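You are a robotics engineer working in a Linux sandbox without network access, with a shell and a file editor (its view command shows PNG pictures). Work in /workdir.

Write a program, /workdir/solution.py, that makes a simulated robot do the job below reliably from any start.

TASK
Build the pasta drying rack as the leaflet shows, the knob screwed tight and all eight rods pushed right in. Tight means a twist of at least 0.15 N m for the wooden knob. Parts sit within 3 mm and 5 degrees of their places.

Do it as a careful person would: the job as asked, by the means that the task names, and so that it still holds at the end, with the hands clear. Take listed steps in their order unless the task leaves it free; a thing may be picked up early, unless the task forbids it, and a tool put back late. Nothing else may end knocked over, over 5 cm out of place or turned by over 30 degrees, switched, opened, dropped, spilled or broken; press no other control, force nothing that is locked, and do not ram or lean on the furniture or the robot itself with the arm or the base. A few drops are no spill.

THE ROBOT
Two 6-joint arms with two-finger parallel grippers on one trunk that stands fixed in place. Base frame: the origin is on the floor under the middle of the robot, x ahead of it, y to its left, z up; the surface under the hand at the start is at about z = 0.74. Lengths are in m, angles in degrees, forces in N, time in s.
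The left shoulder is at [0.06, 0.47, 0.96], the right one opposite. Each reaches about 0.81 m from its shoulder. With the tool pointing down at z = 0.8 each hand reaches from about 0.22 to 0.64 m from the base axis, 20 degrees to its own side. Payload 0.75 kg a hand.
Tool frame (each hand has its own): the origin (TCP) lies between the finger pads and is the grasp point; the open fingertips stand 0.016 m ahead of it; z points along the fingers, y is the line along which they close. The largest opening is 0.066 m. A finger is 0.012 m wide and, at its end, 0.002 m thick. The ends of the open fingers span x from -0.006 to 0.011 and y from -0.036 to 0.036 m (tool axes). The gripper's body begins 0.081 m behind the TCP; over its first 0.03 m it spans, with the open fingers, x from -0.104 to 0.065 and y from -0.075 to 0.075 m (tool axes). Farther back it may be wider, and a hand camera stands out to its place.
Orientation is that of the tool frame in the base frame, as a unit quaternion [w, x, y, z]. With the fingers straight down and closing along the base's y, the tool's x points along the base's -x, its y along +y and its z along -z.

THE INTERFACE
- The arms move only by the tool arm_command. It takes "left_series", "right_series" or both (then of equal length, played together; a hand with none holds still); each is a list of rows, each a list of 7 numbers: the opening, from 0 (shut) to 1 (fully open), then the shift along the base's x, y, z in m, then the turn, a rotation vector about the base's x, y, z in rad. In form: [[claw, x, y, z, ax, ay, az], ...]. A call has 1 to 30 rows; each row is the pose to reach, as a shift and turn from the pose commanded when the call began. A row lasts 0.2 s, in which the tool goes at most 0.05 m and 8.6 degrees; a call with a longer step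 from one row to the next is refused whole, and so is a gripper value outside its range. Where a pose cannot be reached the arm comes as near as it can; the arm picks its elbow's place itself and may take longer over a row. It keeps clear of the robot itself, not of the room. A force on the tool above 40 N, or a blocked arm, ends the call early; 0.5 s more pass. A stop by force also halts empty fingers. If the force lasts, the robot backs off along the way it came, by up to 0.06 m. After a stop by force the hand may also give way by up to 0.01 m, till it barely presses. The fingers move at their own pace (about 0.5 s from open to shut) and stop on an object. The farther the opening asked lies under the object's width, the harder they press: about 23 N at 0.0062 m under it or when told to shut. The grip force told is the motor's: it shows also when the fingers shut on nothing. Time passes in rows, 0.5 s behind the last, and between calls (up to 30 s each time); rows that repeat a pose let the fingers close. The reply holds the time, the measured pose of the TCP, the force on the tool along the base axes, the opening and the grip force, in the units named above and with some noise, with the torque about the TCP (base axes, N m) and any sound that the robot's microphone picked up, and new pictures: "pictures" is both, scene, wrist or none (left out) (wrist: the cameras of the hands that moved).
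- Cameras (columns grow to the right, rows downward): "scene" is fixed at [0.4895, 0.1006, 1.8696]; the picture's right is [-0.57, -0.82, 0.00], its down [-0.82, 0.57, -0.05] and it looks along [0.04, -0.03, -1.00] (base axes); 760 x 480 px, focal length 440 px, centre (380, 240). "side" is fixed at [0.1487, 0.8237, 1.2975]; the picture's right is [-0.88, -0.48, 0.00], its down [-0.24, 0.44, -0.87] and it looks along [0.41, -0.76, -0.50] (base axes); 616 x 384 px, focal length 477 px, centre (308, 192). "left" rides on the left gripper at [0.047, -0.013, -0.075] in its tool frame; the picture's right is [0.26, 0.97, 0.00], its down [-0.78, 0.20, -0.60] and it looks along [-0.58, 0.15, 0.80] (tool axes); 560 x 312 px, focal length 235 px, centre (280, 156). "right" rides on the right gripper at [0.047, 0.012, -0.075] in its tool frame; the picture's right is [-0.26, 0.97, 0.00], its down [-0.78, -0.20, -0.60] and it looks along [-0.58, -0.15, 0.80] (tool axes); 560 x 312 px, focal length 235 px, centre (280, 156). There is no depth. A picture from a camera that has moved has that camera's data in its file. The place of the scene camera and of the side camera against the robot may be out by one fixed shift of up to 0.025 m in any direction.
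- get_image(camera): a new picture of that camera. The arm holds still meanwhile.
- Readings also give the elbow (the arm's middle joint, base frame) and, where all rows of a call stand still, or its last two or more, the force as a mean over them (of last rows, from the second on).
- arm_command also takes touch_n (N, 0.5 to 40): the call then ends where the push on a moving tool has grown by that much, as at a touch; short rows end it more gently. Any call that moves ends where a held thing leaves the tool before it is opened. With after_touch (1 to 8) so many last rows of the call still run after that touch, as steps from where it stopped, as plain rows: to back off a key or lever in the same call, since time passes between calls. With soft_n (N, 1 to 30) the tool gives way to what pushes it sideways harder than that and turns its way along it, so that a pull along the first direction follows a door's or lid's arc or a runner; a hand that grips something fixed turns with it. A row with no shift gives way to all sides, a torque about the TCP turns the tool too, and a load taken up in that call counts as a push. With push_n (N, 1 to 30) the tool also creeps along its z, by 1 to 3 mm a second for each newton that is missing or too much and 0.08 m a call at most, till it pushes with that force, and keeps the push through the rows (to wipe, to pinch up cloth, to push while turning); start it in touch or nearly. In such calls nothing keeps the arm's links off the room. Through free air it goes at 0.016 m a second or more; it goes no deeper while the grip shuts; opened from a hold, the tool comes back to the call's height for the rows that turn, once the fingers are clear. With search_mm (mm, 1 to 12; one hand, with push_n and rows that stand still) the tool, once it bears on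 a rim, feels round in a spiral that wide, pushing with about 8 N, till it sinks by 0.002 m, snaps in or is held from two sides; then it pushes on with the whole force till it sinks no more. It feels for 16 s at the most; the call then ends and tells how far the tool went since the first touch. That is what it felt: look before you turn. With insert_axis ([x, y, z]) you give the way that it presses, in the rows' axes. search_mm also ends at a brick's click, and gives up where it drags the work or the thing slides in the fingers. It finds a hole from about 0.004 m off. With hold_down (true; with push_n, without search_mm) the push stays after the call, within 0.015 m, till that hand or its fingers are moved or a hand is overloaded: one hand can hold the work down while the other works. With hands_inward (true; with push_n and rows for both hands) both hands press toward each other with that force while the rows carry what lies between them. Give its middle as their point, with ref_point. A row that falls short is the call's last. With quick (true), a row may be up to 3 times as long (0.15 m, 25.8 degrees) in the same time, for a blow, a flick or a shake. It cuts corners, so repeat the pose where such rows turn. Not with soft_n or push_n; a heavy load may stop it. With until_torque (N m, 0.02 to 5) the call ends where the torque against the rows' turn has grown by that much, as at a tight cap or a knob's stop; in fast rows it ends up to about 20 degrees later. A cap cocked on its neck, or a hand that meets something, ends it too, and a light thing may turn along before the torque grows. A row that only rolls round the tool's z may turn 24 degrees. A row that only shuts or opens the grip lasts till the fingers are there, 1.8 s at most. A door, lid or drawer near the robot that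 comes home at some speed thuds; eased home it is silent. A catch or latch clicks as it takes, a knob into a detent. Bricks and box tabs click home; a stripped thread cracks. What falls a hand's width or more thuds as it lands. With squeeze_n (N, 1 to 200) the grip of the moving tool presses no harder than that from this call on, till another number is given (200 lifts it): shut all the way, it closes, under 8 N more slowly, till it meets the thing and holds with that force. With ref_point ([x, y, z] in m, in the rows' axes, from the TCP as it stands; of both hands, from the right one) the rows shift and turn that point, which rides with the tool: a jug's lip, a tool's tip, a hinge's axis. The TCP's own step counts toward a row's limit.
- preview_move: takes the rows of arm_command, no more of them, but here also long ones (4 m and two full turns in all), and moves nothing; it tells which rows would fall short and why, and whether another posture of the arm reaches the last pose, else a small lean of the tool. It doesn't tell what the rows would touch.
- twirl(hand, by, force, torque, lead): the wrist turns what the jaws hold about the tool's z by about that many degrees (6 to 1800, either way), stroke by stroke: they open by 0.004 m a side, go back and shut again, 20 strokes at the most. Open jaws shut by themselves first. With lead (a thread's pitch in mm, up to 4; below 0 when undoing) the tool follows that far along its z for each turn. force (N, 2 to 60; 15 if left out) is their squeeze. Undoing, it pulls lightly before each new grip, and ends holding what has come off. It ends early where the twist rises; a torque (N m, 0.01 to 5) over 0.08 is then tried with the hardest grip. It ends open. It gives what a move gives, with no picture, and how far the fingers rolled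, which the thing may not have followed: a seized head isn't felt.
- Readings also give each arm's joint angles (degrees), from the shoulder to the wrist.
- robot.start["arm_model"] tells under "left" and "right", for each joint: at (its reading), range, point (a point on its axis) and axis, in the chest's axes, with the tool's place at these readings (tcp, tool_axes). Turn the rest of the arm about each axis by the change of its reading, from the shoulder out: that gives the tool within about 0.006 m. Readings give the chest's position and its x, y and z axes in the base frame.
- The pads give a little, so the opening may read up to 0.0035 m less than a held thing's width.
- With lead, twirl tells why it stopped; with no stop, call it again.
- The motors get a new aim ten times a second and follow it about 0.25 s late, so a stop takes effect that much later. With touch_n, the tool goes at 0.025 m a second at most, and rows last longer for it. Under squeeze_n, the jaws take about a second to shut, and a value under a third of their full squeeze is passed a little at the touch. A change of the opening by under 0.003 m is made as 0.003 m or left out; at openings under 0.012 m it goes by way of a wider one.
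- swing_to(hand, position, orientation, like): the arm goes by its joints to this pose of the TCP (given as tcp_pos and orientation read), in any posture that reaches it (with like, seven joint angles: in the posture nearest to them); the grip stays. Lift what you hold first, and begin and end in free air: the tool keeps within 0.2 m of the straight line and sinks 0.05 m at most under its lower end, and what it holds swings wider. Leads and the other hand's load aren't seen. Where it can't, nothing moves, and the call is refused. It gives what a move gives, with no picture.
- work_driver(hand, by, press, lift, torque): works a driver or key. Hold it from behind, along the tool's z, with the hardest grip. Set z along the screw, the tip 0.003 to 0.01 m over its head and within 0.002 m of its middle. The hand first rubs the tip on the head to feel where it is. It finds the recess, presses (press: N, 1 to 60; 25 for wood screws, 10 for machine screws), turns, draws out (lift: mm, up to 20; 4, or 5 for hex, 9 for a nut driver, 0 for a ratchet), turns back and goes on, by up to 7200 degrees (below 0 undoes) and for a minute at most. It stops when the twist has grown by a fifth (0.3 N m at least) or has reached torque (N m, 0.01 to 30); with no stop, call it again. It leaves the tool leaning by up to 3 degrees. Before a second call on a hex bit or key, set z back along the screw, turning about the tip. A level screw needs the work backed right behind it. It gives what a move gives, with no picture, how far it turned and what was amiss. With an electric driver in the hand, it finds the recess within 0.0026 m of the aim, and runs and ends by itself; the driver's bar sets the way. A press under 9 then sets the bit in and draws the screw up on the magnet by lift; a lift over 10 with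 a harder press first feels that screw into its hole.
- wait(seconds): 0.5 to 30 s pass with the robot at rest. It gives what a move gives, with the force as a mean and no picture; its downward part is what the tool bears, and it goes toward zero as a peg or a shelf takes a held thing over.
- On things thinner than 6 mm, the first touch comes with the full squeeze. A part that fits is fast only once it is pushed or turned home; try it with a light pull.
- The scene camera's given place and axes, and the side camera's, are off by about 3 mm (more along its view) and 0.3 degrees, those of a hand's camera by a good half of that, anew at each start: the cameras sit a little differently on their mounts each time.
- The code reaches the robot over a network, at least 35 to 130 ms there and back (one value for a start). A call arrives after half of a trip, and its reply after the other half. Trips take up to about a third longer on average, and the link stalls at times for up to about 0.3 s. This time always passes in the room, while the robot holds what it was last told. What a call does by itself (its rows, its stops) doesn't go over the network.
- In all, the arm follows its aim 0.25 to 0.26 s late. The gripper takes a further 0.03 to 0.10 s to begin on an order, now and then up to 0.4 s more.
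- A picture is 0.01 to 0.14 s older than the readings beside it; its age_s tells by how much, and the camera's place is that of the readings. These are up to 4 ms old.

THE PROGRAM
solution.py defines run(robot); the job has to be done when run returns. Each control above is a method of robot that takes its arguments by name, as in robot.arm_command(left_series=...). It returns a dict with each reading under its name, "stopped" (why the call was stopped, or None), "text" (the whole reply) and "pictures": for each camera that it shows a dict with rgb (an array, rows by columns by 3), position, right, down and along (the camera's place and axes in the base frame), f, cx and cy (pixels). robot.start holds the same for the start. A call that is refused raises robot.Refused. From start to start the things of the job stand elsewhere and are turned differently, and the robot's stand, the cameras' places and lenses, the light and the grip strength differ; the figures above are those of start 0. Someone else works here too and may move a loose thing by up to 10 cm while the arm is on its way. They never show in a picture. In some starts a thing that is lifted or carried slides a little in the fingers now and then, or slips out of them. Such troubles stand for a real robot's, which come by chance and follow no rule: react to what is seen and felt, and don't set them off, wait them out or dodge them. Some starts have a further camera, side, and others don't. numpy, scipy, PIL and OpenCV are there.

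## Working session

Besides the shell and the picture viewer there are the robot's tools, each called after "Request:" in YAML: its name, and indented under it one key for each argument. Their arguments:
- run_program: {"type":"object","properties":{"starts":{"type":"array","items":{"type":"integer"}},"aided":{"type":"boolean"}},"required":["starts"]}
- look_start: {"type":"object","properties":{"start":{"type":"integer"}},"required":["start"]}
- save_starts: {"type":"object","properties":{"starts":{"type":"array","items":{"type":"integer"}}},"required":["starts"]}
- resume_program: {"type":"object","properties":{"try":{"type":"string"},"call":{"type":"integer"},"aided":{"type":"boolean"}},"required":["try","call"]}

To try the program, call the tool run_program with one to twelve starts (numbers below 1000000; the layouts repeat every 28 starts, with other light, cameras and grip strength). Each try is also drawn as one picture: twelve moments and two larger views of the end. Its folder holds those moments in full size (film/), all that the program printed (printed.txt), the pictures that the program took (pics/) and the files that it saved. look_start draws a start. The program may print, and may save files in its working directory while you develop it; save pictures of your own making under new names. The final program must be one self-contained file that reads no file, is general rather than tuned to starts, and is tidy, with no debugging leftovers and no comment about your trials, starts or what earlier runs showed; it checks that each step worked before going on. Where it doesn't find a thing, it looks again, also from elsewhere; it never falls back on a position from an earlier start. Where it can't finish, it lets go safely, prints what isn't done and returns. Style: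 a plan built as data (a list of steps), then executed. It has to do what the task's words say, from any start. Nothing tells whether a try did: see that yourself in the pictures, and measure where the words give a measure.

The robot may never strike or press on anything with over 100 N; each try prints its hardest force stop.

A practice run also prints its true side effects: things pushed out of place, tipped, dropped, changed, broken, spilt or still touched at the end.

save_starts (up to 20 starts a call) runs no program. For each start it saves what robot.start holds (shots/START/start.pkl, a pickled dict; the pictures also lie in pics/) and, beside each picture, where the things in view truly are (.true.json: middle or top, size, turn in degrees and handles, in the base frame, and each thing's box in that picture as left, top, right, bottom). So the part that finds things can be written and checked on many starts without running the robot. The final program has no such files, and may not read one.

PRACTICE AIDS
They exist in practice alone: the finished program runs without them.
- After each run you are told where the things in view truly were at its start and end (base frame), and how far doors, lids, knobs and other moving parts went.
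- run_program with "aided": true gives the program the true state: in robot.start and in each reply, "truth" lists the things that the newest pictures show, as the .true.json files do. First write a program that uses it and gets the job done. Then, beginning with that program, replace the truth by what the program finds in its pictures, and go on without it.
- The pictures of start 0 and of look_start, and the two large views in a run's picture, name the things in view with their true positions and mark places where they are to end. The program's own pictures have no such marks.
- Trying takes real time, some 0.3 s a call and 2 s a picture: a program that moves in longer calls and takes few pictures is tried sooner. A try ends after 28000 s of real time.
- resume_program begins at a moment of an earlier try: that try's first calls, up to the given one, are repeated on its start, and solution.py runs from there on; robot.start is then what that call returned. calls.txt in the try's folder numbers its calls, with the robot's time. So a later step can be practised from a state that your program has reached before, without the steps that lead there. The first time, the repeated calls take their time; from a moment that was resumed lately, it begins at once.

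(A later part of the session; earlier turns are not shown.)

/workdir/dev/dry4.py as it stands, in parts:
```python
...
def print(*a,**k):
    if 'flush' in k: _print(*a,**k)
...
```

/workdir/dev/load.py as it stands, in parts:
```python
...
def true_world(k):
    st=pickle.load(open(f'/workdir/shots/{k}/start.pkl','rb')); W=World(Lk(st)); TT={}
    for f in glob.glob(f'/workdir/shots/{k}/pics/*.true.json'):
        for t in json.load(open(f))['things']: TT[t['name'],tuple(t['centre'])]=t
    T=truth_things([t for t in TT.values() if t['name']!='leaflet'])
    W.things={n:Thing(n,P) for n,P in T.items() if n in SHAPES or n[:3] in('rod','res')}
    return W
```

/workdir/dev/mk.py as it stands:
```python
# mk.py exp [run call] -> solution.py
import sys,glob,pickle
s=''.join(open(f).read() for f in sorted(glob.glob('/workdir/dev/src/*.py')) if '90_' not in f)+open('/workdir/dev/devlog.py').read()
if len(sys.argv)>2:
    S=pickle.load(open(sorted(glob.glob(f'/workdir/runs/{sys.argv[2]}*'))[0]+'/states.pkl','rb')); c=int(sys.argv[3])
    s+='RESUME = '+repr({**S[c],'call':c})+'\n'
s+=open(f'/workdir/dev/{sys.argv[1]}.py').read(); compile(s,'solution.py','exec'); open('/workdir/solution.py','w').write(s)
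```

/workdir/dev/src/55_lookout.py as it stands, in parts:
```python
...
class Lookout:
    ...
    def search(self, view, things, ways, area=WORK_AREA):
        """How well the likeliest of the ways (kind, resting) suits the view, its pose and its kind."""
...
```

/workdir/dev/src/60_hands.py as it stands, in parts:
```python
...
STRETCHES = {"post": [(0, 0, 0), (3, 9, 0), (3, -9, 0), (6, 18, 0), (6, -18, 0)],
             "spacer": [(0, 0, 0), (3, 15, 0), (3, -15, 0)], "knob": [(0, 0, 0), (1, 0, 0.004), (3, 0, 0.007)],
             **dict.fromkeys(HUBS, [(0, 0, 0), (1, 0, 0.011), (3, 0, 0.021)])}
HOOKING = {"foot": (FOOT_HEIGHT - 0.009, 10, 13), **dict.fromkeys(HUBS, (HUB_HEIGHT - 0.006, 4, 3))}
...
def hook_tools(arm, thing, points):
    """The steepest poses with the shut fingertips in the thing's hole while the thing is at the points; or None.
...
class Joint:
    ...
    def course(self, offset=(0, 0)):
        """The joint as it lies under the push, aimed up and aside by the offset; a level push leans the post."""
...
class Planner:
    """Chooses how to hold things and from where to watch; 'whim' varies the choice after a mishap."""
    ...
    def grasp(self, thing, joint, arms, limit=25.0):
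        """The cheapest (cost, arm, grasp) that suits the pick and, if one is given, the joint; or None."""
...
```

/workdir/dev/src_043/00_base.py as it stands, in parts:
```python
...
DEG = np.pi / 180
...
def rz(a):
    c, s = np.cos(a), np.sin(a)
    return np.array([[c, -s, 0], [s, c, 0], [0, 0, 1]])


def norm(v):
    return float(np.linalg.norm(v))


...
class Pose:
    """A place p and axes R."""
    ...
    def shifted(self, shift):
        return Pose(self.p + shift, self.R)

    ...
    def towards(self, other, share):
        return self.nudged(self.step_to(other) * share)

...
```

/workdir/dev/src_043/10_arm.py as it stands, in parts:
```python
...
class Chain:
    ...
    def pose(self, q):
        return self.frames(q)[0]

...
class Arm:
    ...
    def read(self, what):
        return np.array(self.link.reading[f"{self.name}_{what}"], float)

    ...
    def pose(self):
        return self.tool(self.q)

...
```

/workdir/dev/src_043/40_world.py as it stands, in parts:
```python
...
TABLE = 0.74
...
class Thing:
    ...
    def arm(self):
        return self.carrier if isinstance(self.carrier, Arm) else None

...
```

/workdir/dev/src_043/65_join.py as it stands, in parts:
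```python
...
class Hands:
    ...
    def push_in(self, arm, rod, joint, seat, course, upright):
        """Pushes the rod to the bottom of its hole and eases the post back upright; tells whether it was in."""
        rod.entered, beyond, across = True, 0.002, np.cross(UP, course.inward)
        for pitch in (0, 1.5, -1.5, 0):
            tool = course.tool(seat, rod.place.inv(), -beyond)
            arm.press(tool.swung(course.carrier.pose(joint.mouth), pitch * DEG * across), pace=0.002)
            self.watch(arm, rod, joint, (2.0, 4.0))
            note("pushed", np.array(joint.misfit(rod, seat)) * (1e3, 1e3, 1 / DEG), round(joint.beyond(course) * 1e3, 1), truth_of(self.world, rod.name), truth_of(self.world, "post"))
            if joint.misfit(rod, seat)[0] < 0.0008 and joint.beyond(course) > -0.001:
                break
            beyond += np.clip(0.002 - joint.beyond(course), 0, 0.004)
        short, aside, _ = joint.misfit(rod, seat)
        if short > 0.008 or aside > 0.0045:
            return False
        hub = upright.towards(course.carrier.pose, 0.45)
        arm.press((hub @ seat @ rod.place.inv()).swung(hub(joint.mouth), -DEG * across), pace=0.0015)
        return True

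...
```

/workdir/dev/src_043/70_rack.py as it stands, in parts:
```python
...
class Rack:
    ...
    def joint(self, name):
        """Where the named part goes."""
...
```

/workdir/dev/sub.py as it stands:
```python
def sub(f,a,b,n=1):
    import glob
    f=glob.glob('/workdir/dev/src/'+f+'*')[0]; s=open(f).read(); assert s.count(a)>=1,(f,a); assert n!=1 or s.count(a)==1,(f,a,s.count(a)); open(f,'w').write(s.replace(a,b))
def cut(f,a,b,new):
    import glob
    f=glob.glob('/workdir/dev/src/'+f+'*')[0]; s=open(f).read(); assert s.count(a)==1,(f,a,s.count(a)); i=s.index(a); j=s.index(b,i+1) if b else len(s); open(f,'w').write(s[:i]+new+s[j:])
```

```bash
cd /workdir; cat > /tmp/t.py <<'EOF'
exec(open('/workdir/dev/load.py').read())
def note(*a): pass
SH=np.array([(0.06,0.47),(0.06,-0.47)]); R=np.random.default_rng(0)
D={k:[] for k in('spacer','knob','pale hub','dark hub','foot')}
for k in range(28):
    W=true_world(k)
    for n in D:
        if n not in W.things: continue
        a=R.uniform(0,7,400); p=W.things[n].pose.p[:2]+R.uniform(.05,.1,400)[:,None]*np.c_[np.cos(a),np.sin(a)]
        D[n]+=list(np.linalg.norm(p[:,None]-SH,axis=2).min(1))
for n,d in D.items(): d=np.array(d); print(n,[(l,round((d>l).mean(),3)) for l in(.72,.73,.74,.75,.76,.77,.78,.8)])
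W=true_world(24); P=Planner(W); arm=W.arms['right']
for n in('spacer','knob','pale hub'):
    t=W.things[n]; W2=dict(W.things); W.things={n:t,'foot':W2['foot']}; out=[]
    for yaw in(0,15,30,45):
        lo,hi=.6,.8
        for _ in range(7):
            m=(lo+hi)/2; t.place=Pose((.06+m*np.cos(.2),-.47+m*np.sin(.2),TABLE),rz(.2+yaw*DEG)); t.tumbled=True
            if P.grasp(t,None,[arm]): lo=m
            else: hi=m
        out.append(round(lo,3))
    hk=None
    if n in HOOKING: hk=max(m for m in np.arange(.7,.8,.002) if hook_tools(arm,t,[np.array((.06+m*np.cos(.2),-.47+m*np.sin(.2),TABLE))]))
    print(n,out,hk); W.things=W2
c=arm.chain; print(c.upper,c.fore,c.hand,c.low/DEG,c.high/DEG,c.crook/DEG)
EOF
OMP_NUM_THREADS=1 python3 /tmp/t.py; sed -n 1,125p dev/src/35_space.py
```

```text
spacer [(0.72, np.float64(0.096)), (0.73, np.float64(0.074)), (0.74, np.float64(0.055)), (0.75, np.float64(0.041)), (0.76, np.float64(0.026)), (0.77, np.float64(0.015)), (0.78, np.float64(0.009)), (0.8, np.float64(0.001))]
knob [(0.72, np.float64(0.153)), (0.73, np.float64(0.124)), (0.74, np.float64(0.103)), (0.75, np.float64(0.085)), (0.76, np.float64(0.065)), (0.77, np.float64(0.048)), (0.78, np.float64(0.035)), (0.8, np.float64(0.014))]
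pale hub [(0.72, np.float64(0.136)), (0.73, np.float64(0.119)), (0.74, np.float64(0.102)), (0.75, np.float64(0.081)), (0.76, np.float64(0.062)), (0.77, np.float64(0.043)), (0.78, np.float64(0.024)), (0.8, np.float64(0.005))]
dark hub [(0.72, np.float64(0.158)), (0.73, np.float64(0.135)), (0.74, np.float64(0.11)), (0.75, np.float64(0.087)), (0.76, np.float64(0.064)), (0.77, np.float64(0.042)), (0.78, np.float64(0.024)), (0.8, np.float64(0.004))]
foot [(0.72, np.float64(0.037)), (0.73, np.float64(0.02)), (0.74, np.float64(0.01)), (0.75, np.float64(0.004)), (0.76, np.float64(0.001)), (0.77, np.float64(0.0)), (0.78, np.float64(0.0)), (0.8, np.float64(0.0))]
spacer [0.727, 0.727, 0.727, 0.706] None
knob [0.742, 0.742, 0.742, 0.742] None
pale hub [0.748, 0.747, 0.723, 0.688] 0.744
0.3058440125292631 0.30000519995493413 0.19970703542940094 [-175. -104.    2. -175. -105. -175.] [175.  70. 178. 175. 126. 175.] 11.23437918528631


# ---------------------------------------------------------------- keeping clear of things

def span(x, y, z):
    """A box from its limits in mm."""
    limits = np.array([sorted(x), sorted(y), sorted(z)]) / 1000
    return Pose(limits.mean(1)), (limits[:, 1] - limits[:, 0]) / 2


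HAND_BODY = [span((-27, 27), (-76, 76), (-108, -78)), span((-33, 33), (-35, 35), (-215, -108)),
             span((-108, -52), (-24, 24), (-150, -96)), span((-52, -27), (-15, 15), (-150, -112)),
             span((27, 66), (-25, 25), (-104, -72))]
FINGER = [((-25, 25), (5, 29), (-78, -30)), ((-18, 17), (1, 22), (-30, -8)), ((-12, 12), (0, 14), (-8, 8)),
          ((-8, 8), (0, 8), (8, 15)), ((-6, 6), (0, 4), (15, 20))]


def finger_boxes(opening):
    return [span(x, side * (np.array(y) + opening * 500), z) for side in (1, -1) for x, y, z in FINGER]


def limb(a, b, half):
    z = unit(b - a)
    y = unit([-z[1], z[0] + 1e-9, 0])
    return Pose((a + b) / 2, np.array([skew(y) @ z, y, z]).T), np.array([half, half, norm(b - a) / 2 + 0.02])


def arm_boxes(arm, q, opening):
    """Boxes round the upper arm, the forearm, the hand's body and its fingers."""
    tool, points, _ = arm.chain.frames(q)
    points = points + arm.shift
    return [limb(points[1], points[2], 0.05), limb(points[2], points[3], 0.038)] + \
        placed(tool.shifted(arm.shift), HAND_BODY + finger_boxes(opening))


def stacked(boxes):
    """The boxes' places, axes and half sizes as three arrays."""
    return [np.array(column) for column in zip(*((at.p, at.R, half) for at, half in boxes))]


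def gaps_between(mine, theirs, most=0.08):
    """For each box of one stack, a lower bound on its distance from another stack; below 0 they overlap."""
    (p, R, a), (o, S, b) = mine, theirs
    beyond = np.maximum(np.abs(np.einsum("mij,nmi->nmj", S, p[:, None] - o)) - b, 0)
    i, j = np.nonzero(np.linalg.norm(beyond, axis=2) - np.linalg.norm(a, axis=1)[:, None] < most)
    A, B = R[i].transpose(0, 2, 1), S[j].transpose(0, 2, 1)
    crossed = A[:, :, None, [1, 2, 0]] * B[:, None, :, [2, 0, 1]] - A[:, :, None, [2, 0, 1]] * B[:, None, :, [1, 2, 0]]
    axes = np.concatenate([A, B, unit(crossed.reshape(-1, 9, 3) + 1e-9)], 1)
    widths = np.abs(axes @ R[i]) @ a[i][..., None] + np.abs(axes @ S[j]) @ b[j][..., None]
    apart = np.abs(axes @ (o[j] - p[i])[..., None]) - widths
    gaps = np.full(len(p), most)
    np.minimum.at(gaps, i, apart.max(1)[:, 0])
    return gaps


def clearance(mine, theirs):
    """A lower bound on the distance between two lists of boxes."""
    return gaps_between(stacked(mine), stacked(theirs)).min()


class Space:
    """The room that one arm has, with its fingers at an opening and perhaps a load."""

    SWEEP = np.array([0.65, 0.65, 0.5, 0.25, 0.3, 0.15])

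    def __init__(self, arm, opening, obstacles, load=()):
        self.arm = arm
        self.kit = stacked([(at, half + 0.006) for at, half in HAND_BODY] + finger_boxes(opening) + list(load))
        self.obstacles = stacked(obstacles)
        self.low = np.maximum(arm.chain.low + 7 * DEG, np.array([-100, -70, 24, -180, 12, -180]) * DEG) + arm.zero
        self.high = np.minimum(arm.chain.high - DEG, np.array([100, 90, 155, 168, 114, 168]) * DEG) + arm.zero

    def gaps(self, q):
        tool, points, axes = self.arm.chain.frames(q)
        points = points + self.arm.shift
        limbs = stacked([limb(points[1], points[2], 0.056), limb(points[2], points[3], 0.044)])
        kit = tool(self.kit[0]) + self.arm.shift, tool.R @ self.kit[1], self.kit[2]
        off_waist_axis = (points[3] - points[0]) @ np.cross(axes[1], UP) - 0.07
        return np.r_[gaps_between([np.concatenate(pair) for pair in zip(limbs, kit)], self.obstacles), off_waist_axis]

    def gap(self, q):
        return self.gaps(q).min()

    def awkward(self, q):
        """How near the joints are to a straight wrist, a straight elbow or their limits."""
        shortfalls = np.r_[(30 * DEG - q[4]) / (10 * DEG), (58 * DEG - q[2]) / (14 * DEG),
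                           1 - np.minimum(q - self.low, self.high - q) / (15 * DEG)]
        return float((np.maximum(shortfalls, 0) ** 2).sum())

    def rate(self, poses, least=0.0015, limit=np.inf):
        """The cost of passing through the poses, and the joint angles at each; or None."""
        chain = list(itertools.takewhile(self.allows, map(self.arm.posture, poses)))
        if len(chain) < len(poses) or np.abs(np.diff(chain, axis=0)).max(initial=0) > 1.3:
            return None
        cost = max(map(self.awkward, chain))
        if cost >= limit:
            return None
        gaps = np.min([self.gaps(q) for q in chain], 0)
        cost += (max(0, 0.02 - gaps[:2 + len(HAND_BODY)].min()) / 0.01) ** 2
        return (cost, chain) if gaps.min() > least and cost < limit else None

    def allows(self, q):
        return q is not None and bool(np.all(q > self.low) and np.all(q < self.high))

    def length(self, a, b):
        return np.linalg.norm((b - a) * self.SWEEP, axis=-1)

    def advance(self, a, b, margin):
        """The share of the way from a to b that keeps the margin."""
        length, share, good = max(self.length(a, b), 1e-6), 0.0, 0.0
        while True:
            spare = self.gap(a + (b - a) * share) - margin(a + (b - a) * share)
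            if spare < 0 or share == 1:
                return good if spare < 0 else 1.0
            good, share = share, min(1.0, share + max(0.7 * spare, 0.008) / length)

    def route(self, start, goal):
        """Joint angles to pass, in straight joint moves, with as much clearance as is to be had."""
        for room, growth, effort in ((0.025, 0.12, 250), (0.018, 0.05, 300), (0.01, 0.02, 600)):
            path = self.grow(start, goal, room, growth, effort)
            if path:
                return path
        raise Trouble(f"the {self.arm.name} arm finds no free way")

    def grow(self, start, goal, room, growth, effort):
```

```bash
cd /workdir/dev && cat > /tmp/e1.py <<'EOF'
from sub import *
sub('60_','''             "spacer": [(0, 0, 0), (3, 15, 0), (3, -15, 0)], "knob": [(0, 0, 0), (1, 0, 0.004), (3, 0, 0.007)],
''','''             "spacer": [(0, 0, 0), (3, 15, 0), (3, -15, 0), (2, 0, 0.006), (4, 0, 0.012)],
             "knob": [(0, 0, 0), (1, 0, 0.004), (3, 0, 0.007)],
''')
sub('65_','''        hub = upright.towards(course.carrier.pose, 0.45)
''','''        rod.place = rod.place.shifted(min(short, 0) * joint.inward @ arm.pose.R)
        hub = upright.towards(course.carrier.pose, 0.45)
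''')
EOF
PYTHONPATH=. python3 /tmp/e1.py; cd ..; OMP_NUM_THREADS=1 python3 /tmp/t.py | tail -4; python3 - <<'EOF'
import glob,re,numpy as np
v=[];big=[]
for r in sorted(glob.glob('/workdir/runs/04[0-3]*/notes.txt')):
    L=[l for l in open(r) if re.match(r'\[\d+\] (pushed \[|shortfall rod|STEP|TROUBLE)',l)]
    for a,b in zip(L,L[1:]):
        if 'pushed' in a and 'shortfall' in b:
            s=float(re.search(r'\[ *(-?[\d.]+)',a[a.index('pushed'):])[1]); m=re.findall(r'\(\[([-\d., ]+)\]',b)
            if len(m)==2:
                p,q=(np.array(eval(x)) for x in m); v.append((s,np.linalg.norm((p-q)[:2])*1e3-98))
v=np.array(v); print(len(v))
for lo,hi in((-20,-5),(-5,-3),(-3,-2),(-2,-1),(-1,0),(0,1),(1,9)):
    k=(v[:,0]>lo)&(v[:,0]<=hi); print(lo,hi,k.sum(),k.any() and (v[k,1].mean().round(1),v[k,1].max().round(1)))
EOF
```

```text
spacer [0.739, 0.738, 0.727, 0.706] None
knob [0.742, 0.742, 0.742, 0.742] None
pale hub [0.748, 0.747, 0.723, 0.688] 0.744
0.3058440125292631 0.30000519995493413 0.19970703542940094 [-175. -104.    2. -175. -105. -175.] [175.  70. 178. 175. 126. 175.] 11.23437918528631
394
-20 -5 1 (np.float64(9.0), np.float64(9.0))
-5 -3 1 (np.float64(1.3), np.float64(1.3))
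-3 -2 4 (np.float64(0.2), np.float64(0.5))
-2 -1 13 (np.float64(0.2), np.float64(1.2))
-1 0 97 (np.float64(0.3), np.float64(1.6))
0 1 246 (np.float64(0.3), np.float64(1.4))
1 9 32 (np.float64(0.2), np.float64(1.2))
```

```bash
cd /workdir; python3 dev/mk.py full; cp -r dev/src dev/src_044
```

```text
(no output)
```

Request:
run_program:
  starts: [332,334,335,336,337,338,339,340,341,342,343,344]
  aided: true

```text
start 332: the program ran to its end; ended at 1843 s after 915 calls; force stops 0; side effects: none; picture: runs/044_start332/film.png
truly, at the start (base frame, m): marble foot middle [0.514, -0.046, 0.752], turned -21.0 degrees; square post middle [0.665, 0.252, 0.886], turned -81.0 degrees; pale hub middle [0.576, -0.317, 0.753], turned 83.0 degrees; green spacer middle [0.688, -0.347, 0.751], turned 89.0 degrees; dark hub middle [0.434, 0.142, 0.753], turned -133.0 degrees; rod middle [0.436, 0.378, 0.76], turned -80.0 degrees; rod middle [0.443, 0.338, 0.76], turned -80.0 degrees; rod middle [0.45, 0.299, 0.76], turned -80.0 degrees; rod middle [0.457, 0.259, 0.76], turned -80.0 degrees; rod middle [0.392, -0.212, 0.76], turned -82.0 degrees; rod middle [0.398, -0.251, 0.76], turned -82.0 degrees; rod middle [0.403, -0.291, 0.76], turned -82.0 degrees; rod middle [0.408, -0.331, 0.76], turned -82.0 degrees; wooden knob middle [0.492, -0.422, 0.755], turned -115.0 degrees; rod rest middle [0.4, -0.271, 0.749], turned -82.0 degrees; rod rest middle [0.446, 0.318, 0.749], turned -80.0 degrees
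truly, at the end (base frame, m): marble foot middle [0.319, -0.076, 0.752], turned -27.0 degrees; square post middle [0.319, -0.076, 0.88], turned 153.0 degrees; pale hub middle [0.319, -0.076, 0.942], turned -27.0 degrees; green spacer middle [0.319, -0.076, 0.966], turned 152.0 degrees; dark hub middle [0.319, -0.076, 0.99], turned 107.0 degrees; rod middle [0.413, -0.048, 0.986], turned 107.0 degrees; rod middle [0.292, 0.019, 0.986], turned -163.0 degrees; rod middle [0.231, -0.032, 0.938], turned 63.0 degrees; rod middle [0.367, 0.01, 0.938], turned -28.0 degrees; rod middle [0.274, -0.164, 0.938], turned -28.0 degrees; rod middle [0.407, -0.12, 0.938], turned 63.0 degrees; rod middle [0.349, -0.17, 0.986], turned 18.0 degrees; rod middle [0.225, -0.105, 0.987], turned -72.0 degrees; wooden knob middle [0.319, -0.076, 1.018], turned -101.0 degrees; rod rest middle [0.447, 0.312, 0.749], turned -80.0 degrees; rod rest middle [0.4, -0.27, 0.749], turned -82.0 degrees
Mishap in the step 'screw the knob tight': the right arm was stopped in row 1 (right hand): the held thing left the tool.
Mishap in the step 'screw the knob tight': the right arm was stopped in row 2 (right hand): the held thing left the tool.
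The knob is down, with a twist of 0.30 N m as read at the wrist.
The rack is built.

start 334: the program ran to its end; ended at 1764 s after 887 calls; force stops 0; side effects: none; picture: runs/044_start334/film.png
truly, at the start (base frame, m): marble foot middle [0.413, 0.031, 0.752], turned -73.0 degrees; square post middle [0.681, 0.244, 0.886], turned -55.0 degrees; pale hub middle [0.623, 0.013, 0.753], turned 111.0 degrees; green spacer middle [0.572, -0.116, 0.751], turned 68.0 degrees; dark hub middle [0.777, 0.401, 0.753], turned -60.0 degrees; rod middle [0.421, 0.317, 0.76], turned -97.0 degrees; rod middle [0.416, 0.278, 0.76], turned -97.0 degrees; rod middle [0.412, 0.238, 0.76], turned -97.0 degrees; rod middle [0.407, 0.198, 0.76], turned -97.0 degrees; rod middle [0.458, -0.198, 0.76], turned -82.0 degrees; rod middle [0.464, -0.237, 0.76], turned -82.0 degrees; rod middle [0.469, -0.277, 0.76], turned -82.0 degrees; rod middle [0.474, -0.317, 0.76], turned -82.0 degrees; wooden knob middle [0.49, -0.478, 0.755], turned 171.0 degrees; rod rest middle [0.466, -0.257, 0.749], turned -82.0 degrees; rod rest middle [0.414, 0.258, 0.749], turned -97.0 degrees
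truly, at the end (base frame, m): marble foot middle [0.32, -0.073, 0.752], turned -77.0 degrees; square post middle [0.32, -0.073, 0.88], turned -76.0 degrees; pale hub middle [0.32, -0.074, 0.942], turned -166.0 degrees; green spacer middle [0.32, -0.072, 0.966], turned 14.0 degrees; dark hub middle [0.32, -0.074, 0.99], turned -122.0 degrees; rod middle [0.236, -0.022, 0.986], turned -123.0 degrees; rod middle [0.372, 0.011, 0.986], turned 149.0 degrees; rod middle [0.416, -0.05, 0.938], turned 17.0 degrees; rod middle [0.297, 0.022, 0.938], turned 14.0 degrees; rod middle [0.343, -0.169, 0.939], turned 13.0 degrees; rod middle [0.224, -0.096, 0.938], turned -76.0 degrees; rod middle [0.268, -0.157, 0.987], turned -33.0 degrees; rod middle [0.404, -0.124, 0.987], turned 58.0 degrees; wooden knob middle [0.32, -0.073, 1.018], turned 69.0 degrees; rod rest middle [0.414, 0.256, 0.749], turned -97.0 degrees
The knob is down, with a twist of 0.36 N m as read at the wrist.
The rack is built.

start 335: the program ran to its end; ended at 1498 s after 779 calls; force stops 0; side effects: none; picture: runs/044_start335/film.png
truly, at the start (base frame, m): marble foot middle [0.511, -0.006, 0.752], turned -157.0 degrees; square post middle [0.694, 0.253, 0.886], turned -97.0 degrees; pale hub middle [0.524, -0.215, 0.753], turned -57.0 degrees; green spacer middle [0.64, -0.115, 0.751], turned -7.0 degrees; dark hub middle [0.458, 0.155, 0.753], turned 94.0 degrees; rod middle [0.437, 0.379, 0.76], turned -65.0 degrees; rod middle [0.454, 0.343, 0.76], turned -65.0 degrees; rod middle [0.471, 0.307, 0.76], turned -65.0 degrees; rod middle [0.488, 0.27, 0.76], turned -65.0 degrees; rod middle [0.336, -0.178, 0.76], turned -68.0 degrees; rod middle [0.351, -0.215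, 0.76], turned -68.0 degrees; rod middle [0.366, -0.252, 0.76], turned -68.0 degrees; rod middle [0.381, -0.289, 0.76], turned -68.0 degrees; wooden knob middle [0.718, -0.424, 0.755], turned 68.0 degrees; rod rest middle [0.359, -0.234, 0.749], turned -68.0 degrees; rod rest middle [0.463, 0.325, 0.749], turned -65.0 degrees
truly, at the end (base frame, m): marble foot middle [0.315, 0.068, 0.752], turned -150.0 degrees; square post middle [0.314, 0.068, 0.88], turned -60.0 degrees; pale hub middle [0.314, 0.068, 0.942], turned 28.0 degrees; green spacer middle [0.314, 0.069, 0.966], turned 29.0 degrees; dark hub middle [0.314, 0.068, 0.99], turned 74.0 degrees; rod middle [0.22, 0.094, 0.987], turned -106.0 degrees; rod middle [0.342, 0.163, 0.986], turned -16.0 degrees; rod middle [0.401, 0.115, 0.938], turned -61.0 degrees; rod middle [0.27, 0.156, 0.938], turned 20.0 degrees; rod middle [0.363, -0.018, 0.938], turned 29.0 degrees; rod middle [0.228, 0.021, 0.938], turned -55.0 degrees; rod middle [0.289, -0.027, 0.986], turned -15.0 degrees; rod middle [0.408, 0.04, 0.987], turned 72.0 degrees; wooden knob middle [0.314, 0.068, 1.018], turned 122.0 degrees; rod rest middle [0.462, 0.325, 0.749], turned -65.0 degrees; rod rest middle [0.359, -0.233, 0.749], turned -68.0 degrees
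The knob is down, with a twist of 0.36 N m as read at the wrist.
The rack is built.

start 336: the program ran to its end; ended at 2180 s after 1091 calls; force stops 0; side effects: none; picture: runs/044_start336/film.png
truly, at the start (base frame, m): marble foot middle [0.481, 0.09, 0.752], turned 59.0 degrees; square post middle [0.816, 0.268, 0.886], turned -117.0 degrees; pale hub middle [0.668, 0.109, 0.753], turned -173.0 degrees; green spacer middle [0.557, -0.363, 0.751], turned 119.0 degrees; dark hub middle [0.697, 0.429, 0.753], turned -40.0 degrees; rod middle [0.529, 0.435, 0.76], turned -93.0 degrees; rod middle [0.527, 0.395, 0.76], turned -93.0 degrees; rod middle [0.525, 0.355, 0.76], turned -93.0 degrees; rod middle [0.523, 0.315, 0.76], turned -93.0 degrees; rod middle [0.559, -0.163, 0.76], turned -113.0 degrees; rod middle [0.544, -0.2, 0.76], turned -113.0 degrees; rod middle [0.528, -0.237, 0.76], turned -113.0 degrees; rod middle [0.513, -0.274, 0.76], turned -113.0 degrees; wooden knob middle [0.765, -0.37, 0.755], turned -179.0 degrees; rod rest middle [0.536, -0.218, 0.749], turned -113.0 degrees; rod rest middle [0.526, 0.375, 0.749], turned -93.0 degrees
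truly, at the end (base frame, m): marble foot middle [0.323, 0.082, 0.752], turned 59.0 degrees; square post middle [0.323, 0.082, 0.88], turned 149.0 degrees; pale hub middle [0.323, 0.081, 0.942], turned 148.0 degrees; green spacer middle [0.323, 0.082, 0.966], turned 59.0 degrees; dark hub middle [0.323, 0.081, 0.99], turned 13.0 degrees; rod middle [0.419, 0.103, 0.986], turned 104.0 degrees; rod middle [0.302, 0.178, 0.985], turned -167.0 degrees; rod middle [0.24, 0.134, 0.938], turned -122.0 degrees; rod middle [0.376, 0.165, 0.938], turned 147.0 degrees; rod middle [0.271, -0.002, 0.939], turned -32.0 degrees; rod middle [0.406, 0.029, 0.939], turned 55.0 degrees; rod middle [0.346, -0.014, 0.986], turned 11.0 degrees; rod middle [0.227, 0.059, 0.987], turned 104.0 degrees; wooden knob middle [0.323, 0.082, 1.018], turned -156.0 degrees; rod rest middle [0.526, 0.373, 0.749], turned -93.0 degrees
Mishap in the step 'stand the post in the foot': the fingers have no room at the post.
Mishap in the step 'set the knob on the post': the knob is not where it was.
The knob is down, with a twist of 0.34 N m as read at the wrist.
The rack is built.

start 337: the program ran to its end; ended at 1881 s after 923 calls; force stops 0; side effects: none; picture: runs/044_start337/film.png
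truly, at the start (base frame, m): marble foot middle [0.53, 0.115, 0.752], turned 89.0 degrees; square post middle [0.706, 0.257, 0.886], turned -73.0 degrees; pale hub middle [0.519, -0.107, 0.753], turned 54.0 degrees; green spacer middle [0.563, -0.26, 0.751], turned 4.0 degrees; dark hub middle [0.582, 0.349, 0.753], turned -105.0 degrees; rod middle [0.41, 0.355, 0.76], turned -81.0 degrees; rod middle [0.416, 0.315, 0.76], turned -81.0 degrees; rod middle [0.422, 0.276, 0.76], turned -81.0 degrees; rod middle [0.428, 0.236, 0.76], turned -81.0 degrees; rod middle [0.392, -0.238, 0.76], turned -108.0 degrees; rod middle [0.38, -0.276, 0.76], turned -108.0 degrees; rod middle [0.368, -0.314, 0.76], turned -108.0 degrees; rod middle [0.356, -0.352, 0.76], turned -108.0 degrees; wooden knob middle [0.683, -0.497, 0.755], turned -16.0 degrees; rod rest middle [0.374, -0.295, 0.749], turned -108.0 degrees; rod rest middle [0.419, 0.296, 0.749], turned -81.0 degrees
truly, at the end (base frame, m): marble foot middle [0.322, 0.081, 0.752], turned 85.0 degrees; square post middle [0.322, 0.081, 0.88], turned 175.0 degrees; pale hub middle [0.322, 0.081, 0.942], turned 174.0 degrees; green spacer middle [0.323, 0.081, 0.966], turned -5.0 degrees; dark hub middle [0.322, 0.081, 0.99], turned 41.0 degrees; rod middle [0.398, 0.143, 0.986], turned 130.0 degrees; rod middle [0.257, 0.155, 0.986], turned -140.0 degrees; rod middle [0.224, 0.092, 0.938], turned 84.0 degrees; rod middle [0.332, 0.179, 0.938], turned -6.0 degrees; rod middle [0.311, -0.017, 0.938], turned 166.0 degrees; rod middle [0.421, 0.074, 0.938], turned 177.0 degrees; rod middle [0.388, 0.007, 0.986], turned -139.0 degrees; rod middle [0.247, 0.017, 0.986], turned 130.0 degrees; wooden knob middle [0.322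, 0.081, 1.018], turned 70.0 degrees; rod rest middle [0.373, -0.299, 0.749], turned -107.0 degrees; rod rest middle [0.419, 0.296, 0.749], turned -81.0 degrees
Mishap in the step 'bring the foot within reach': the foot did not come along.
The knob is down, with a twist of 0.39 N m as read at the wrist.
The rack is built.

start 338: the program ran to its end; ended at 1990 s after 1002 calls; force stops 0; side effects: none; picture: runs/044_start338/film.png
truly, at the start (base frame, m): marble foot middle [0.376, 0.097, 0.752], turned 90.0 degrees; square post middle [0.789, 0.275, 0.886], turned -80.0 degrees; pale hub middle [0.541, 0.069, 0.753], turned 116.0 degrees; green spacer middle [0.643, -0.374, 0.751], turned 167.0 degrees; dark hub middle [0.522, 0.426, 0.753], turned -30.0 degrees; rod middle [0.442, 0.331, 0.76], turned -94.0 degrees; rod middle [0.44, 0.291, 0.76], turned -94.0 degrees; rod middle [0.437, 0.251, 0.76], turned -94.0 degrees; rod middle [0.434, 0.211, 0.76], turned -94.0 degrees; rod middle [0.48, -0.184, 0.76], turned -103.0 degrees; rod middle [0.47, -0.223, 0.76], turned -103.0 degrees; rod middle [0.461, -0.262, 0.76], turned -103.0 degrees; rod middle [0.452, -0.301, 0.76], turned -103.0 degrees; wooden knob middle [0.771, -0.317, 0.755], turned -101.0 degrees; rod rest middle [0.438, 0.271, 0.749], turned -94.0 degrees; rod rest middle [0.466, -0.242, 0.749], turned -103.0 degrees
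truly, at the end (base frame, m): marble foot middle [0.376, 0.097, 0.752], turned 90.0 degrees; square post middle [0.377, 0.097, 0.88], turned -180.0 degrees; pale hub middle [0.377, 0.097, 0.942], turned 90.0 degrees; green spacer middle [0.377, 0.097, 0.966], turned -180.0 degrees; dark hub middle [0.377, 0.097, 0.99], turned 45.0 degrees; rod middle [0.448, 0.165, 0.986], turned 135.0 degrees; rod middle [0.306, 0.165, 0.986], turned -134.0 degrees; rod middle [0.279, 0.1, 0.938], turned -98.0 degrees; rod middle [0.376, 0.195, 0.938], turned 0.0 degrees; rod middle [0.374, -0.001, 0.938], turned -9.0 degrees; rod middle [0.475, 0.098, 0.938], turned -178.0 degrees; rod middle [0.448, 0.03, 0.986], turned -134.0 degrees; rod middle [0.307, 0.028, 0.987], turned 136.0 degrees; wooden knob middle [0.377, 0.097, 1.018], turned -58.0 degrees; rod rest middle [0.438, 0.27, 0.749], turned -94.0 degrees
The knob is down, with a twist of 0.31 N m as read at the wrist.
The rack is built.

start 339: the program ran to its end; ended at 2007 s after 1030 calls; force stops 0; side effects: none; picture: runs/044_start339/film.png
truly, at the start (base frame, m): marble foot middle [0.565, 0.003, 0.752], turned 44.0 degrees; square post middle [0.641, 0.238, 0.886], turned -85.0 degrees; pale hub middle [0.498, -0.156, 0.753], turned -96.0 degrees; green spacer middle [0.405, -0.161, 0.751], turned -121.0 degrees; dark hub middle [0.463, 0.453, 0.753], turned -73.0 degrees; rod middle [0.393, 0.306, 0.76], turned -92.0 degrees; rod middle [0.391, 0.266, 0.76], turned -92.0 degrees; rod middle [0.39, 0.226, 0.76], turned -92.0 degrees; rod middle [0.389, 0.186, 0.76], turned -92.0 degrees; rod middle [0.526, -0.274, 0.76], turned -80.0 degrees; rod middle [0.533, -0.314,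 0.76], turned -80.0 degrees; rod middle [0.541, -0.353, 0.76], turned -80.0 degrees; rod middle [0.548, -0.392, 0.76], turned -80.0 degrees; wooden knob middle [0.701, -0.498, 0.755], turned 122.0 degrees; rod rest middle [0.391, 0.246, 0.749], turned -92.0 degrees; rod rest middle [0.537, -0.333, 0.749], turned -80.0 degrees
truly, at the end (base frame, m): marble foot middle [0.333, -0.08, 0.752], turned 44.0 degrees; square post middle [0.333, -0.08, 0.88], turned -136.0 degrees; pale hub middle [0.334, -0.08, 0.942], turned -136.0 degrees; green spacer middle [0.333, -0.079, 0.966], turned -136.0 degrees; dark hub middle [0.333, -0.08, 0.99], turned -91.0 degrees; rod middle [0.235, -0.078, 0.986], turned -92.0 degrees; rod middle [0.335, 0.019, 0.986], turned -180.0 degrees; rod middle [0.404, -0.011, 0.938], turned -45.0 degrees; rod middle [0.266, -0.007, 0.938], turned 44.0 degrees; rod middle [0.401, -0.151, 0.939], turned 44.0 degrees; rod middle [0.263, -0.148, 0.938], turned -46.0 degrees; rod middle [0.331, -0.178, 0.986], turned -1.0 degrees; rod middle [0.432, -0.08, 0.986], turned 89.0 degrees; wooden knob middle [0.333, -0.08, 1.018], turned 167.0 degrees; rod rest middle [0.39, 0.243, 0.749], turned -92.0 degrees
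The knob is down, with a twist of 0.30 N m as read at the wrist.
The rack is built.

start 340: the program ran to its end; ended at 1952 s after 973 calls; force stops 0; side effects: none; picture: runs/044_start340/film.png
truly, at the start (base frame, m): marble foot middle [0.531, -0.014, 0.752], turned 7.0 degrees; square post middle [0.638, 0.296, 0.886], turned -91.0 degrees; pale hub middle [0.608, -0.231, 0.753], turned 36.0 degrees; green spacer middle [0.545, -0.327, 0.751], turned -60.0 degrees; dark hub middle [0.671, 0.164, 0.753], turned -64.0 degrees; rod middle [0.463, 0.279, 0.76], turned -92.0 degrees; rod middle [0.462, 0.239, 0.76], turned -92.0 degrees; rod middle [0.46, 0.199, 0.76], turned -92.0 degrees; rod middle [0.458, 0.16, 0.76], turned -92.0 degrees; rod middle [0.411, -0.182, 0.76], turned -85.0 degrees; rod middle [0.415, -0.222, 0.76], turned -85.0 degrees; rod middle [0.418, -0.262, 0.76], turned -85.0 degrees; rod middle [0.421, -0.302, 0.76], turned -85.0 degrees; wooden knob middle [0.515, -0.528, 0.755], turned -64.0 degrees; rod rest middle [0.416, -0.242, 0.749], turned -85.0 degrees; rod rest middle [0.461, 0.219, 0.749], turned -92.0 degrees
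truly, at the end (base frame, m): marble foot middle [0.323, -0.074, 0.752], turned -9.0 degrees; square post middle [0.323, -0.074, 0.88], turned 171.0 degrees; pale hub middle [0.323, -0.074, 0.942], turned -10.0 degrees; green spacer middle [0.322, -0.074, 0.966], turned 170.0 degrees; dark hub middle [0.323, -0.074, 0.99], turned -55.0 degrees; rod middle [0.243, -0.132, 0.986], turned 129.0 degrees; rod middle [0.265, 0.006, 0.986], turned -145.0 degrees; rod middle [0.225, -0.059, 0.938], turned -100.0 degrees; rod middle [0.341, 0.023, 0.938], turned 170.0 degrees; rod middle [0.306, -0.171, 0.938], turned -10.0 degrees; rod middle [0.42, -0.091, 0.938], turned 77.0 degrees; rod middle [0.379, -0.155, 0.986], turned 35.0 degrees; rod middle [0.403, -0.018, 0.986], turned -61.0 degrees; wooden knob middle [0.323, -0.074, 1.018], turned -51.0 degrees
Mishap in the step 'set the knob on the post': the right arm was stopped in row 8 (right hand): the held thing left the tool.
The knob is down, with a twist of 0.32 N m as read at the wrist.
Mishap in the step 'push rod 3 into the dark hub': the left arm was stopped in row 7 (left hand): the held thing left the tool.
Mishap in the step 'push rod 3 into the dark hub': the left arm was stopped in row 6 (left hand): the held thing left the tool.
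The rack is built.

start 341: the program ran to its end; ended at 1690 s after 864 calls; force stops 0; side effects: none; picture: runs/044_start341/film.png
truly, at the start (base frame, m): marble foot middle [0.553, 0.022, 0.752], turned 53.0 degrees; square post middle [0.771, 0.15, 0.886], turned -97.0 degrees; pale hub middle [0.41, -0.186, 0.753], turned 80.0 degrees; green spacer middle [0.513, -0.135, 0.751], turned 25.0 degrees; dark hub middle [0.738, 0.306, 0.753], turned -80.0 degrees; rod middle [0.53, 0.309, 0.76], turned -67.0 degrees; rod middle [0.546, 0.273, 0.76], turned -67.0 degrees; rod middle [0.562, 0.236, 0.76], turned -67.0 degrees; rod middle [0.578, 0.199, 0.76], turned -67.0 degrees; rod middle [0.616, -0.223, 0.76], turned -98.0 degrees; rod middle [0.611, -0.262, 0.76], turned -98.0 degrees; rod middle [0.605, -0.302, 0.76], turned -98.0 degrees; rod middle [0.6, -0.342, 0.76], turned -98.0 degrees; wooden knob middle [0.715, -0.447, 0.755], turned -102.0 degrees; rod rest middle [0.554, 0.254, 0.749], turned -67.0 degrees; rod rest middle [0.608, -0.282, 0.749], turned -98.0 degrees
truly, at the end (base frame, m): marble foot middle [0.344, 0.087, 0.752], turned 74.0 degrees; square post middle [0.344, 0.087, 0.88], turned 164.0 degrees; pale hub middle [0.345, 0.087, 0.942], turned 164.0 degrees; green spacer middle [0.345, 0.087, 0.966], turned -16.0 degrees; dark hub middle [0.345, 0.087, 0.99], turned -151.0 degrees; rod middle [0.431, 0.133, 0.986], turned -61.0 degrees; rod middle [0.296, 0.172, 0.986], turned -151.0 degrees; rod middle [0.25, 0.115, 0.939], turned -104.0 degrees; rod middle [0.374, 0.181, 0.939], turned 162.0 degrees; rod middle [0.317, -0.008, 0.938], turned -16.0 degrees; rod middle [0.439, 0.059, 0.938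], turned -19.0 degrees; rod middle [0.394, 0.001, 0.986], turned 29.0 degrees; rod middle [0.258, 0.04, 0.987], turned -60.0 degrees; wooden knob middle [0.344, 0.087, 1.018], turned -98.0 degrees
The knob is down, with a twist of 0.36 N m as read at the wrist.
The rack is built.

start 342: the program ran to its end; ended at 1521 s after 763 calls; force stops 0; side effects: none; picture: runs/044_start342/film.png
truly, at the start (base frame, m): marble foot middle [0.383, -0.108, 0.752], turned -178.0 degrees; square post middle [0.671, 0.243, 0.886], turned -117.0 degrees; pale hub middle [0.628, -0.408, 0.753], turned 89.0 degrees; green spacer middle [0.593, -0.167, 0.751], turned 148.0 degrees; dark hub middle [0.656, 0.352, 0.753], turned -95.0 degrees; rod middle [0.344, 0.192, 0.76], turned -76.0 degrees; rod middle [0.354, 0.153, 0.76], turned -76.0 degrees; rod middle [0.364, 0.114, 0.76], turned -76.0 degrees; rod middle [0.374, 0.076, 0.76], turned -76.0 degrees; rod middle [0.466, -0.255, 0.76], turned -97.0 degrees; rod middle [0.461, -0.295, 0.76], turned -97.0 degrees; rod middle [0.456, -0.335, 0.76], turned -97.0 degrees; rod middle [0.451, -0.374, 0.76], turned -97.0 degrees; wooden knob middle [0.682, -0.478, 0.755], turned 134.0 degrees; rod rest middle [0.459, -0.315, 0.749], turned -97.0 degrees; rod rest middle [0.359, 0.134, 0.749], turned -76.0 degrees
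truly, at the end (base frame, m): marble foot middle [0.383, -0.108, 0.752], turned -178.0 degrees; square post middle [0.383, -0.108, 0.88], turned -178.0 degrees; pale hub middle [0.383, -0.108, 0.942], turned 1.0 degrees; green spacer middle [0.383, -0.108, 0.966], turned 91.0 degrees; dark hub middle [0.383, -0.108, 0.99], turned -134.0 degrees; rod middle [0.482, -0.105, 0.938], turned 4.0 degrees; rod middle [0.313, -0.039, 0.986], turned 47.0 degrees; rod middle [0.453, -0.038, 0.986], turned 136.0 degrees; rod middle [0.383, -0.01, 0.938], turned -89.0 degrees; rod middle [0.386, -0.206, 0.938], turned 1.0 degrees; rod middle [0.285, -0.112, 0.938], turned 92.0 degrees; rod middle [0.315, -0.178, 0.986], turned -44.0 degrees; rod middle [0.455, -0.176, 0.986], turned 45.0 degrees; wooden knob middle [0.383, -0.108, 1.018], turned 116.0 degrees; rod rest middle [0.459, -0.314, 0.749], turned -97.0 degrees
The knob is down, with a twist of 0.37 N m as read at the wrist.
Mishap in the step 'push rod 3 into the dark hub': the left arm was stopped in row 11 (left hand): the held thing left the tool.
The rack is built.

start 343: the program ran to its end; ended at 1949 s after 971 calls; force stops 0; side effects: none; picture: runs/044_start343/film.png
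truly, at the start (base frame, m): marble foot middle [0.586, 0.157, 0.752], turned 70.0 degrees; square post middle [0.656, 0.318, 0.886], turned -90.0 degrees; pale hub middle [0.605, -0.054, 0.753], turned 156.0 degrees; green spacer middle [0.456, -0.051, 0.751], turned 23.0 degrees; dark hub middle [0.701, 0.554, 0.753], turned -33.0 degrees; rod middle [0.428, 0.425, 0.76], turned -58.0 degrees; rod middle [0.45, 0.392, 0.76], turned -58.0 degrees; rod middle [0.471, 0.358, 0.76], turned -58.0 degrees; rod middle [0.492, 0.324, 0.76], turned -58.0 degrees; rod middle [0.431, -0.171, 0.76], turned -115.0 degrees; rod middle [0.415, -0.207, 0.76], turned -115.0 degrees; rod middle [0.398, -0.243, 0.76], turned -115.0 degrees; rod middle [0.381, -0.279, 0.76], turned -115.0 degrees; wooden knob middle [0.664, -0.16, 0.755], turned -69.0 degrees; rod rest middle [0.46, 0.375, 0.749], turned -58.0 degrees; rod rest middle [0.406, -0.225, 0.749], turned -115.0 degrees
truly, at the end (base frame, m): marble foot middle [0.319, 0.078, 0.752], turned 75.0 degrees; square post middle [0.319, 0.078, 0.88], turned -105.0 degrees; pale hub middle [0.319, 0.078, 0.942], turned 165.0 degrees; green spacer middle [0.318, 0.078, 0.966], turned -15.0 degrees; dark hub middle [0.319, 0.078, 0.99], turned -61.0 degrees; rod middle [0.368, -0.007, 0.987], turned 27.0 degrees; rod middle [0.269, 0.163, 0.987], turned 29.0 degrees; rod middle [0.224, 0.104, 0.938], turned -105.0 degrees; rod middle [0.346, 0.173, 0.938], turned 164.0 degrees; rod middle [0.292, -0.017, 0.938], turned -8.0 degrees; rod middle [0.403, -0.217, 0.765], turned 59.0 degrees; rod middle [0.4, -0.259, 0.765], turned 60.0 degrees; rod middle [0.413, 0.052, 0.939], turned -17.0 degrees; wooden knob middle [0.319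, 0.078, 1.018], turned -36.0 degrees; rod rest middle [0.461, 0.374, 0.749], turned -57.0 degrees
The knob is down, with a twist of 0.31 N m as read at the wrist.
Mishap in the step 'push rod 2 into the pale hub': the rod 8 and its place are not both to be seen.
Mishap in the step 'push rod 2 into the pale hub': the rod 8 and its place are not both to be seen.
Mishap in the step 'push rod 2 into the pale hub': the rod 8 and its place are not both to be seen.
Mishap in the step 'push rod 4 into the pale hub': the fingers have no room at the rod 7.
Mishap in the step 'push rod 4 into the pale hub': the fingers have no room at the rod 5.
Mishap in the step 'push rod 3 into the dark hub': the rod 6 is out of reach.
Mishap in the step 'push rod 3 into the dark hub': the rod 7 is out of reach.
Mishap in the step 'push rod 3 into the dark hub': the rod 6 cannot be held in a way that suits its place.
Mishap in the step 'push rod 3 into the dark hub': the fingers did not close on the rod 6.
Mishap in the step 'push rod 3 into the dark hub': the rod 7 cannot be held in a way that suits its place.
Mishap in the step 'push rod 3 into the dark hub': the rod 6 cannot be held in a way that suits its place.
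Not done: push rod 3 into the dark hub; push rod 4 into the dark hub; check rod 1 of the pale hub; check rod 1 of the dark hub; check rod 3 of the pale hub; check rod 3 of the dark hub; check rod 2 of the pale hub; check rod 2 of the dark hub; check rod 4 of the pale hub; check rod 4 of the dark hub.

start 344: the program ran to its end; ended at 1911 s after 1027 calls; force stops 0; side effects: none; picture: runs/044_start344/film.png
truly, at the start (base frame, m): marble foot middle [0.531, 0.158, 0.752], turned -106.0 degrees; square post middle [0.666, 0.385, 0.886], turned -95.0 degrees; pale hub middle [0.577, -0.175, 0.753], turned -24.0 degrees; green spacer middle [0.615, -0.323, 0.751], turned -69.0 degrees; dark hub middle [0.662, 0.516, 0.753], turned 111.0 degrees; rod middle [0.485, 0.441, 0.76], turned -87.0 degrees; rod middle [0.487, 0.401, 0.76], turned -87.0 degrees; rod middle [0.489, 0.361, 0.76], turned -87.0 degrees; rod middle [0.491, 0.321, 0.76], turned -87.0 degrees; rod middle [0.377, -0.118, 0.76], turned -78.0 degrees; rod middle [0.386, -0.157, 0.76], turned -78.0 degrees; rod middle [0.394, -0.197, 0.76], turned -78.0 degrees; rod middle [0.402, -0.236, 0.76], turned -78.0 degrees; wooden knob middle [0.672, -0.299, 0.755], turned 126.0 degrees; rod rest middle [0.39, -0.177, 0.749], turned -78.0 degrees; rod rest middle [0.488, 0.381, 0.749], turned -87.0 degrees
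truly, at the end (base frame, m): marble foot middle [0.316, 0.08, 0.752], turned -109.0 degrees; square post middle [0.316, 0.08, 0.88], turned 161.0 degrees; pale hub middle [0.315, 0.08, 0.942], turned -19.0 degrees; green spacer middle [0.316, 0.081, 0.966], turned -19.0 degrees; dark hub middle [0.315, 0.08, 0.99], turned 116.0 degrees; rod middle [0.405, 0.123, 0.986], turned 117.0 degrees; rod middle [0.274, 0.17, 0.986], turned -154.0 degrees; rod middle [0.223, 0.112, 0.938], turned -110.0 degrees; rod middle [0.348, 0.173, 0.938], turned 162.0 degrees; rod middle [0.283, -0.013, 0.939], turned -20.0 degrees; rod middle [0.409, 0.048, 0.938], turned 163.0 degrees; rod middle [0.359, -0.008, 0.986], turned 25.0 degrees; rod middle [0.227, 0.038, 0.986], turned -64.0 degrees; wooden knob middle [0.316, 0.08, 1.018], turned 160.0 degrees; rod rest middle [0.488, 0.38, 0.749], turned -87.0 degrees
The knob is down, with a twist of 0.39 N m as read at the wrist.
The rack is built.
```

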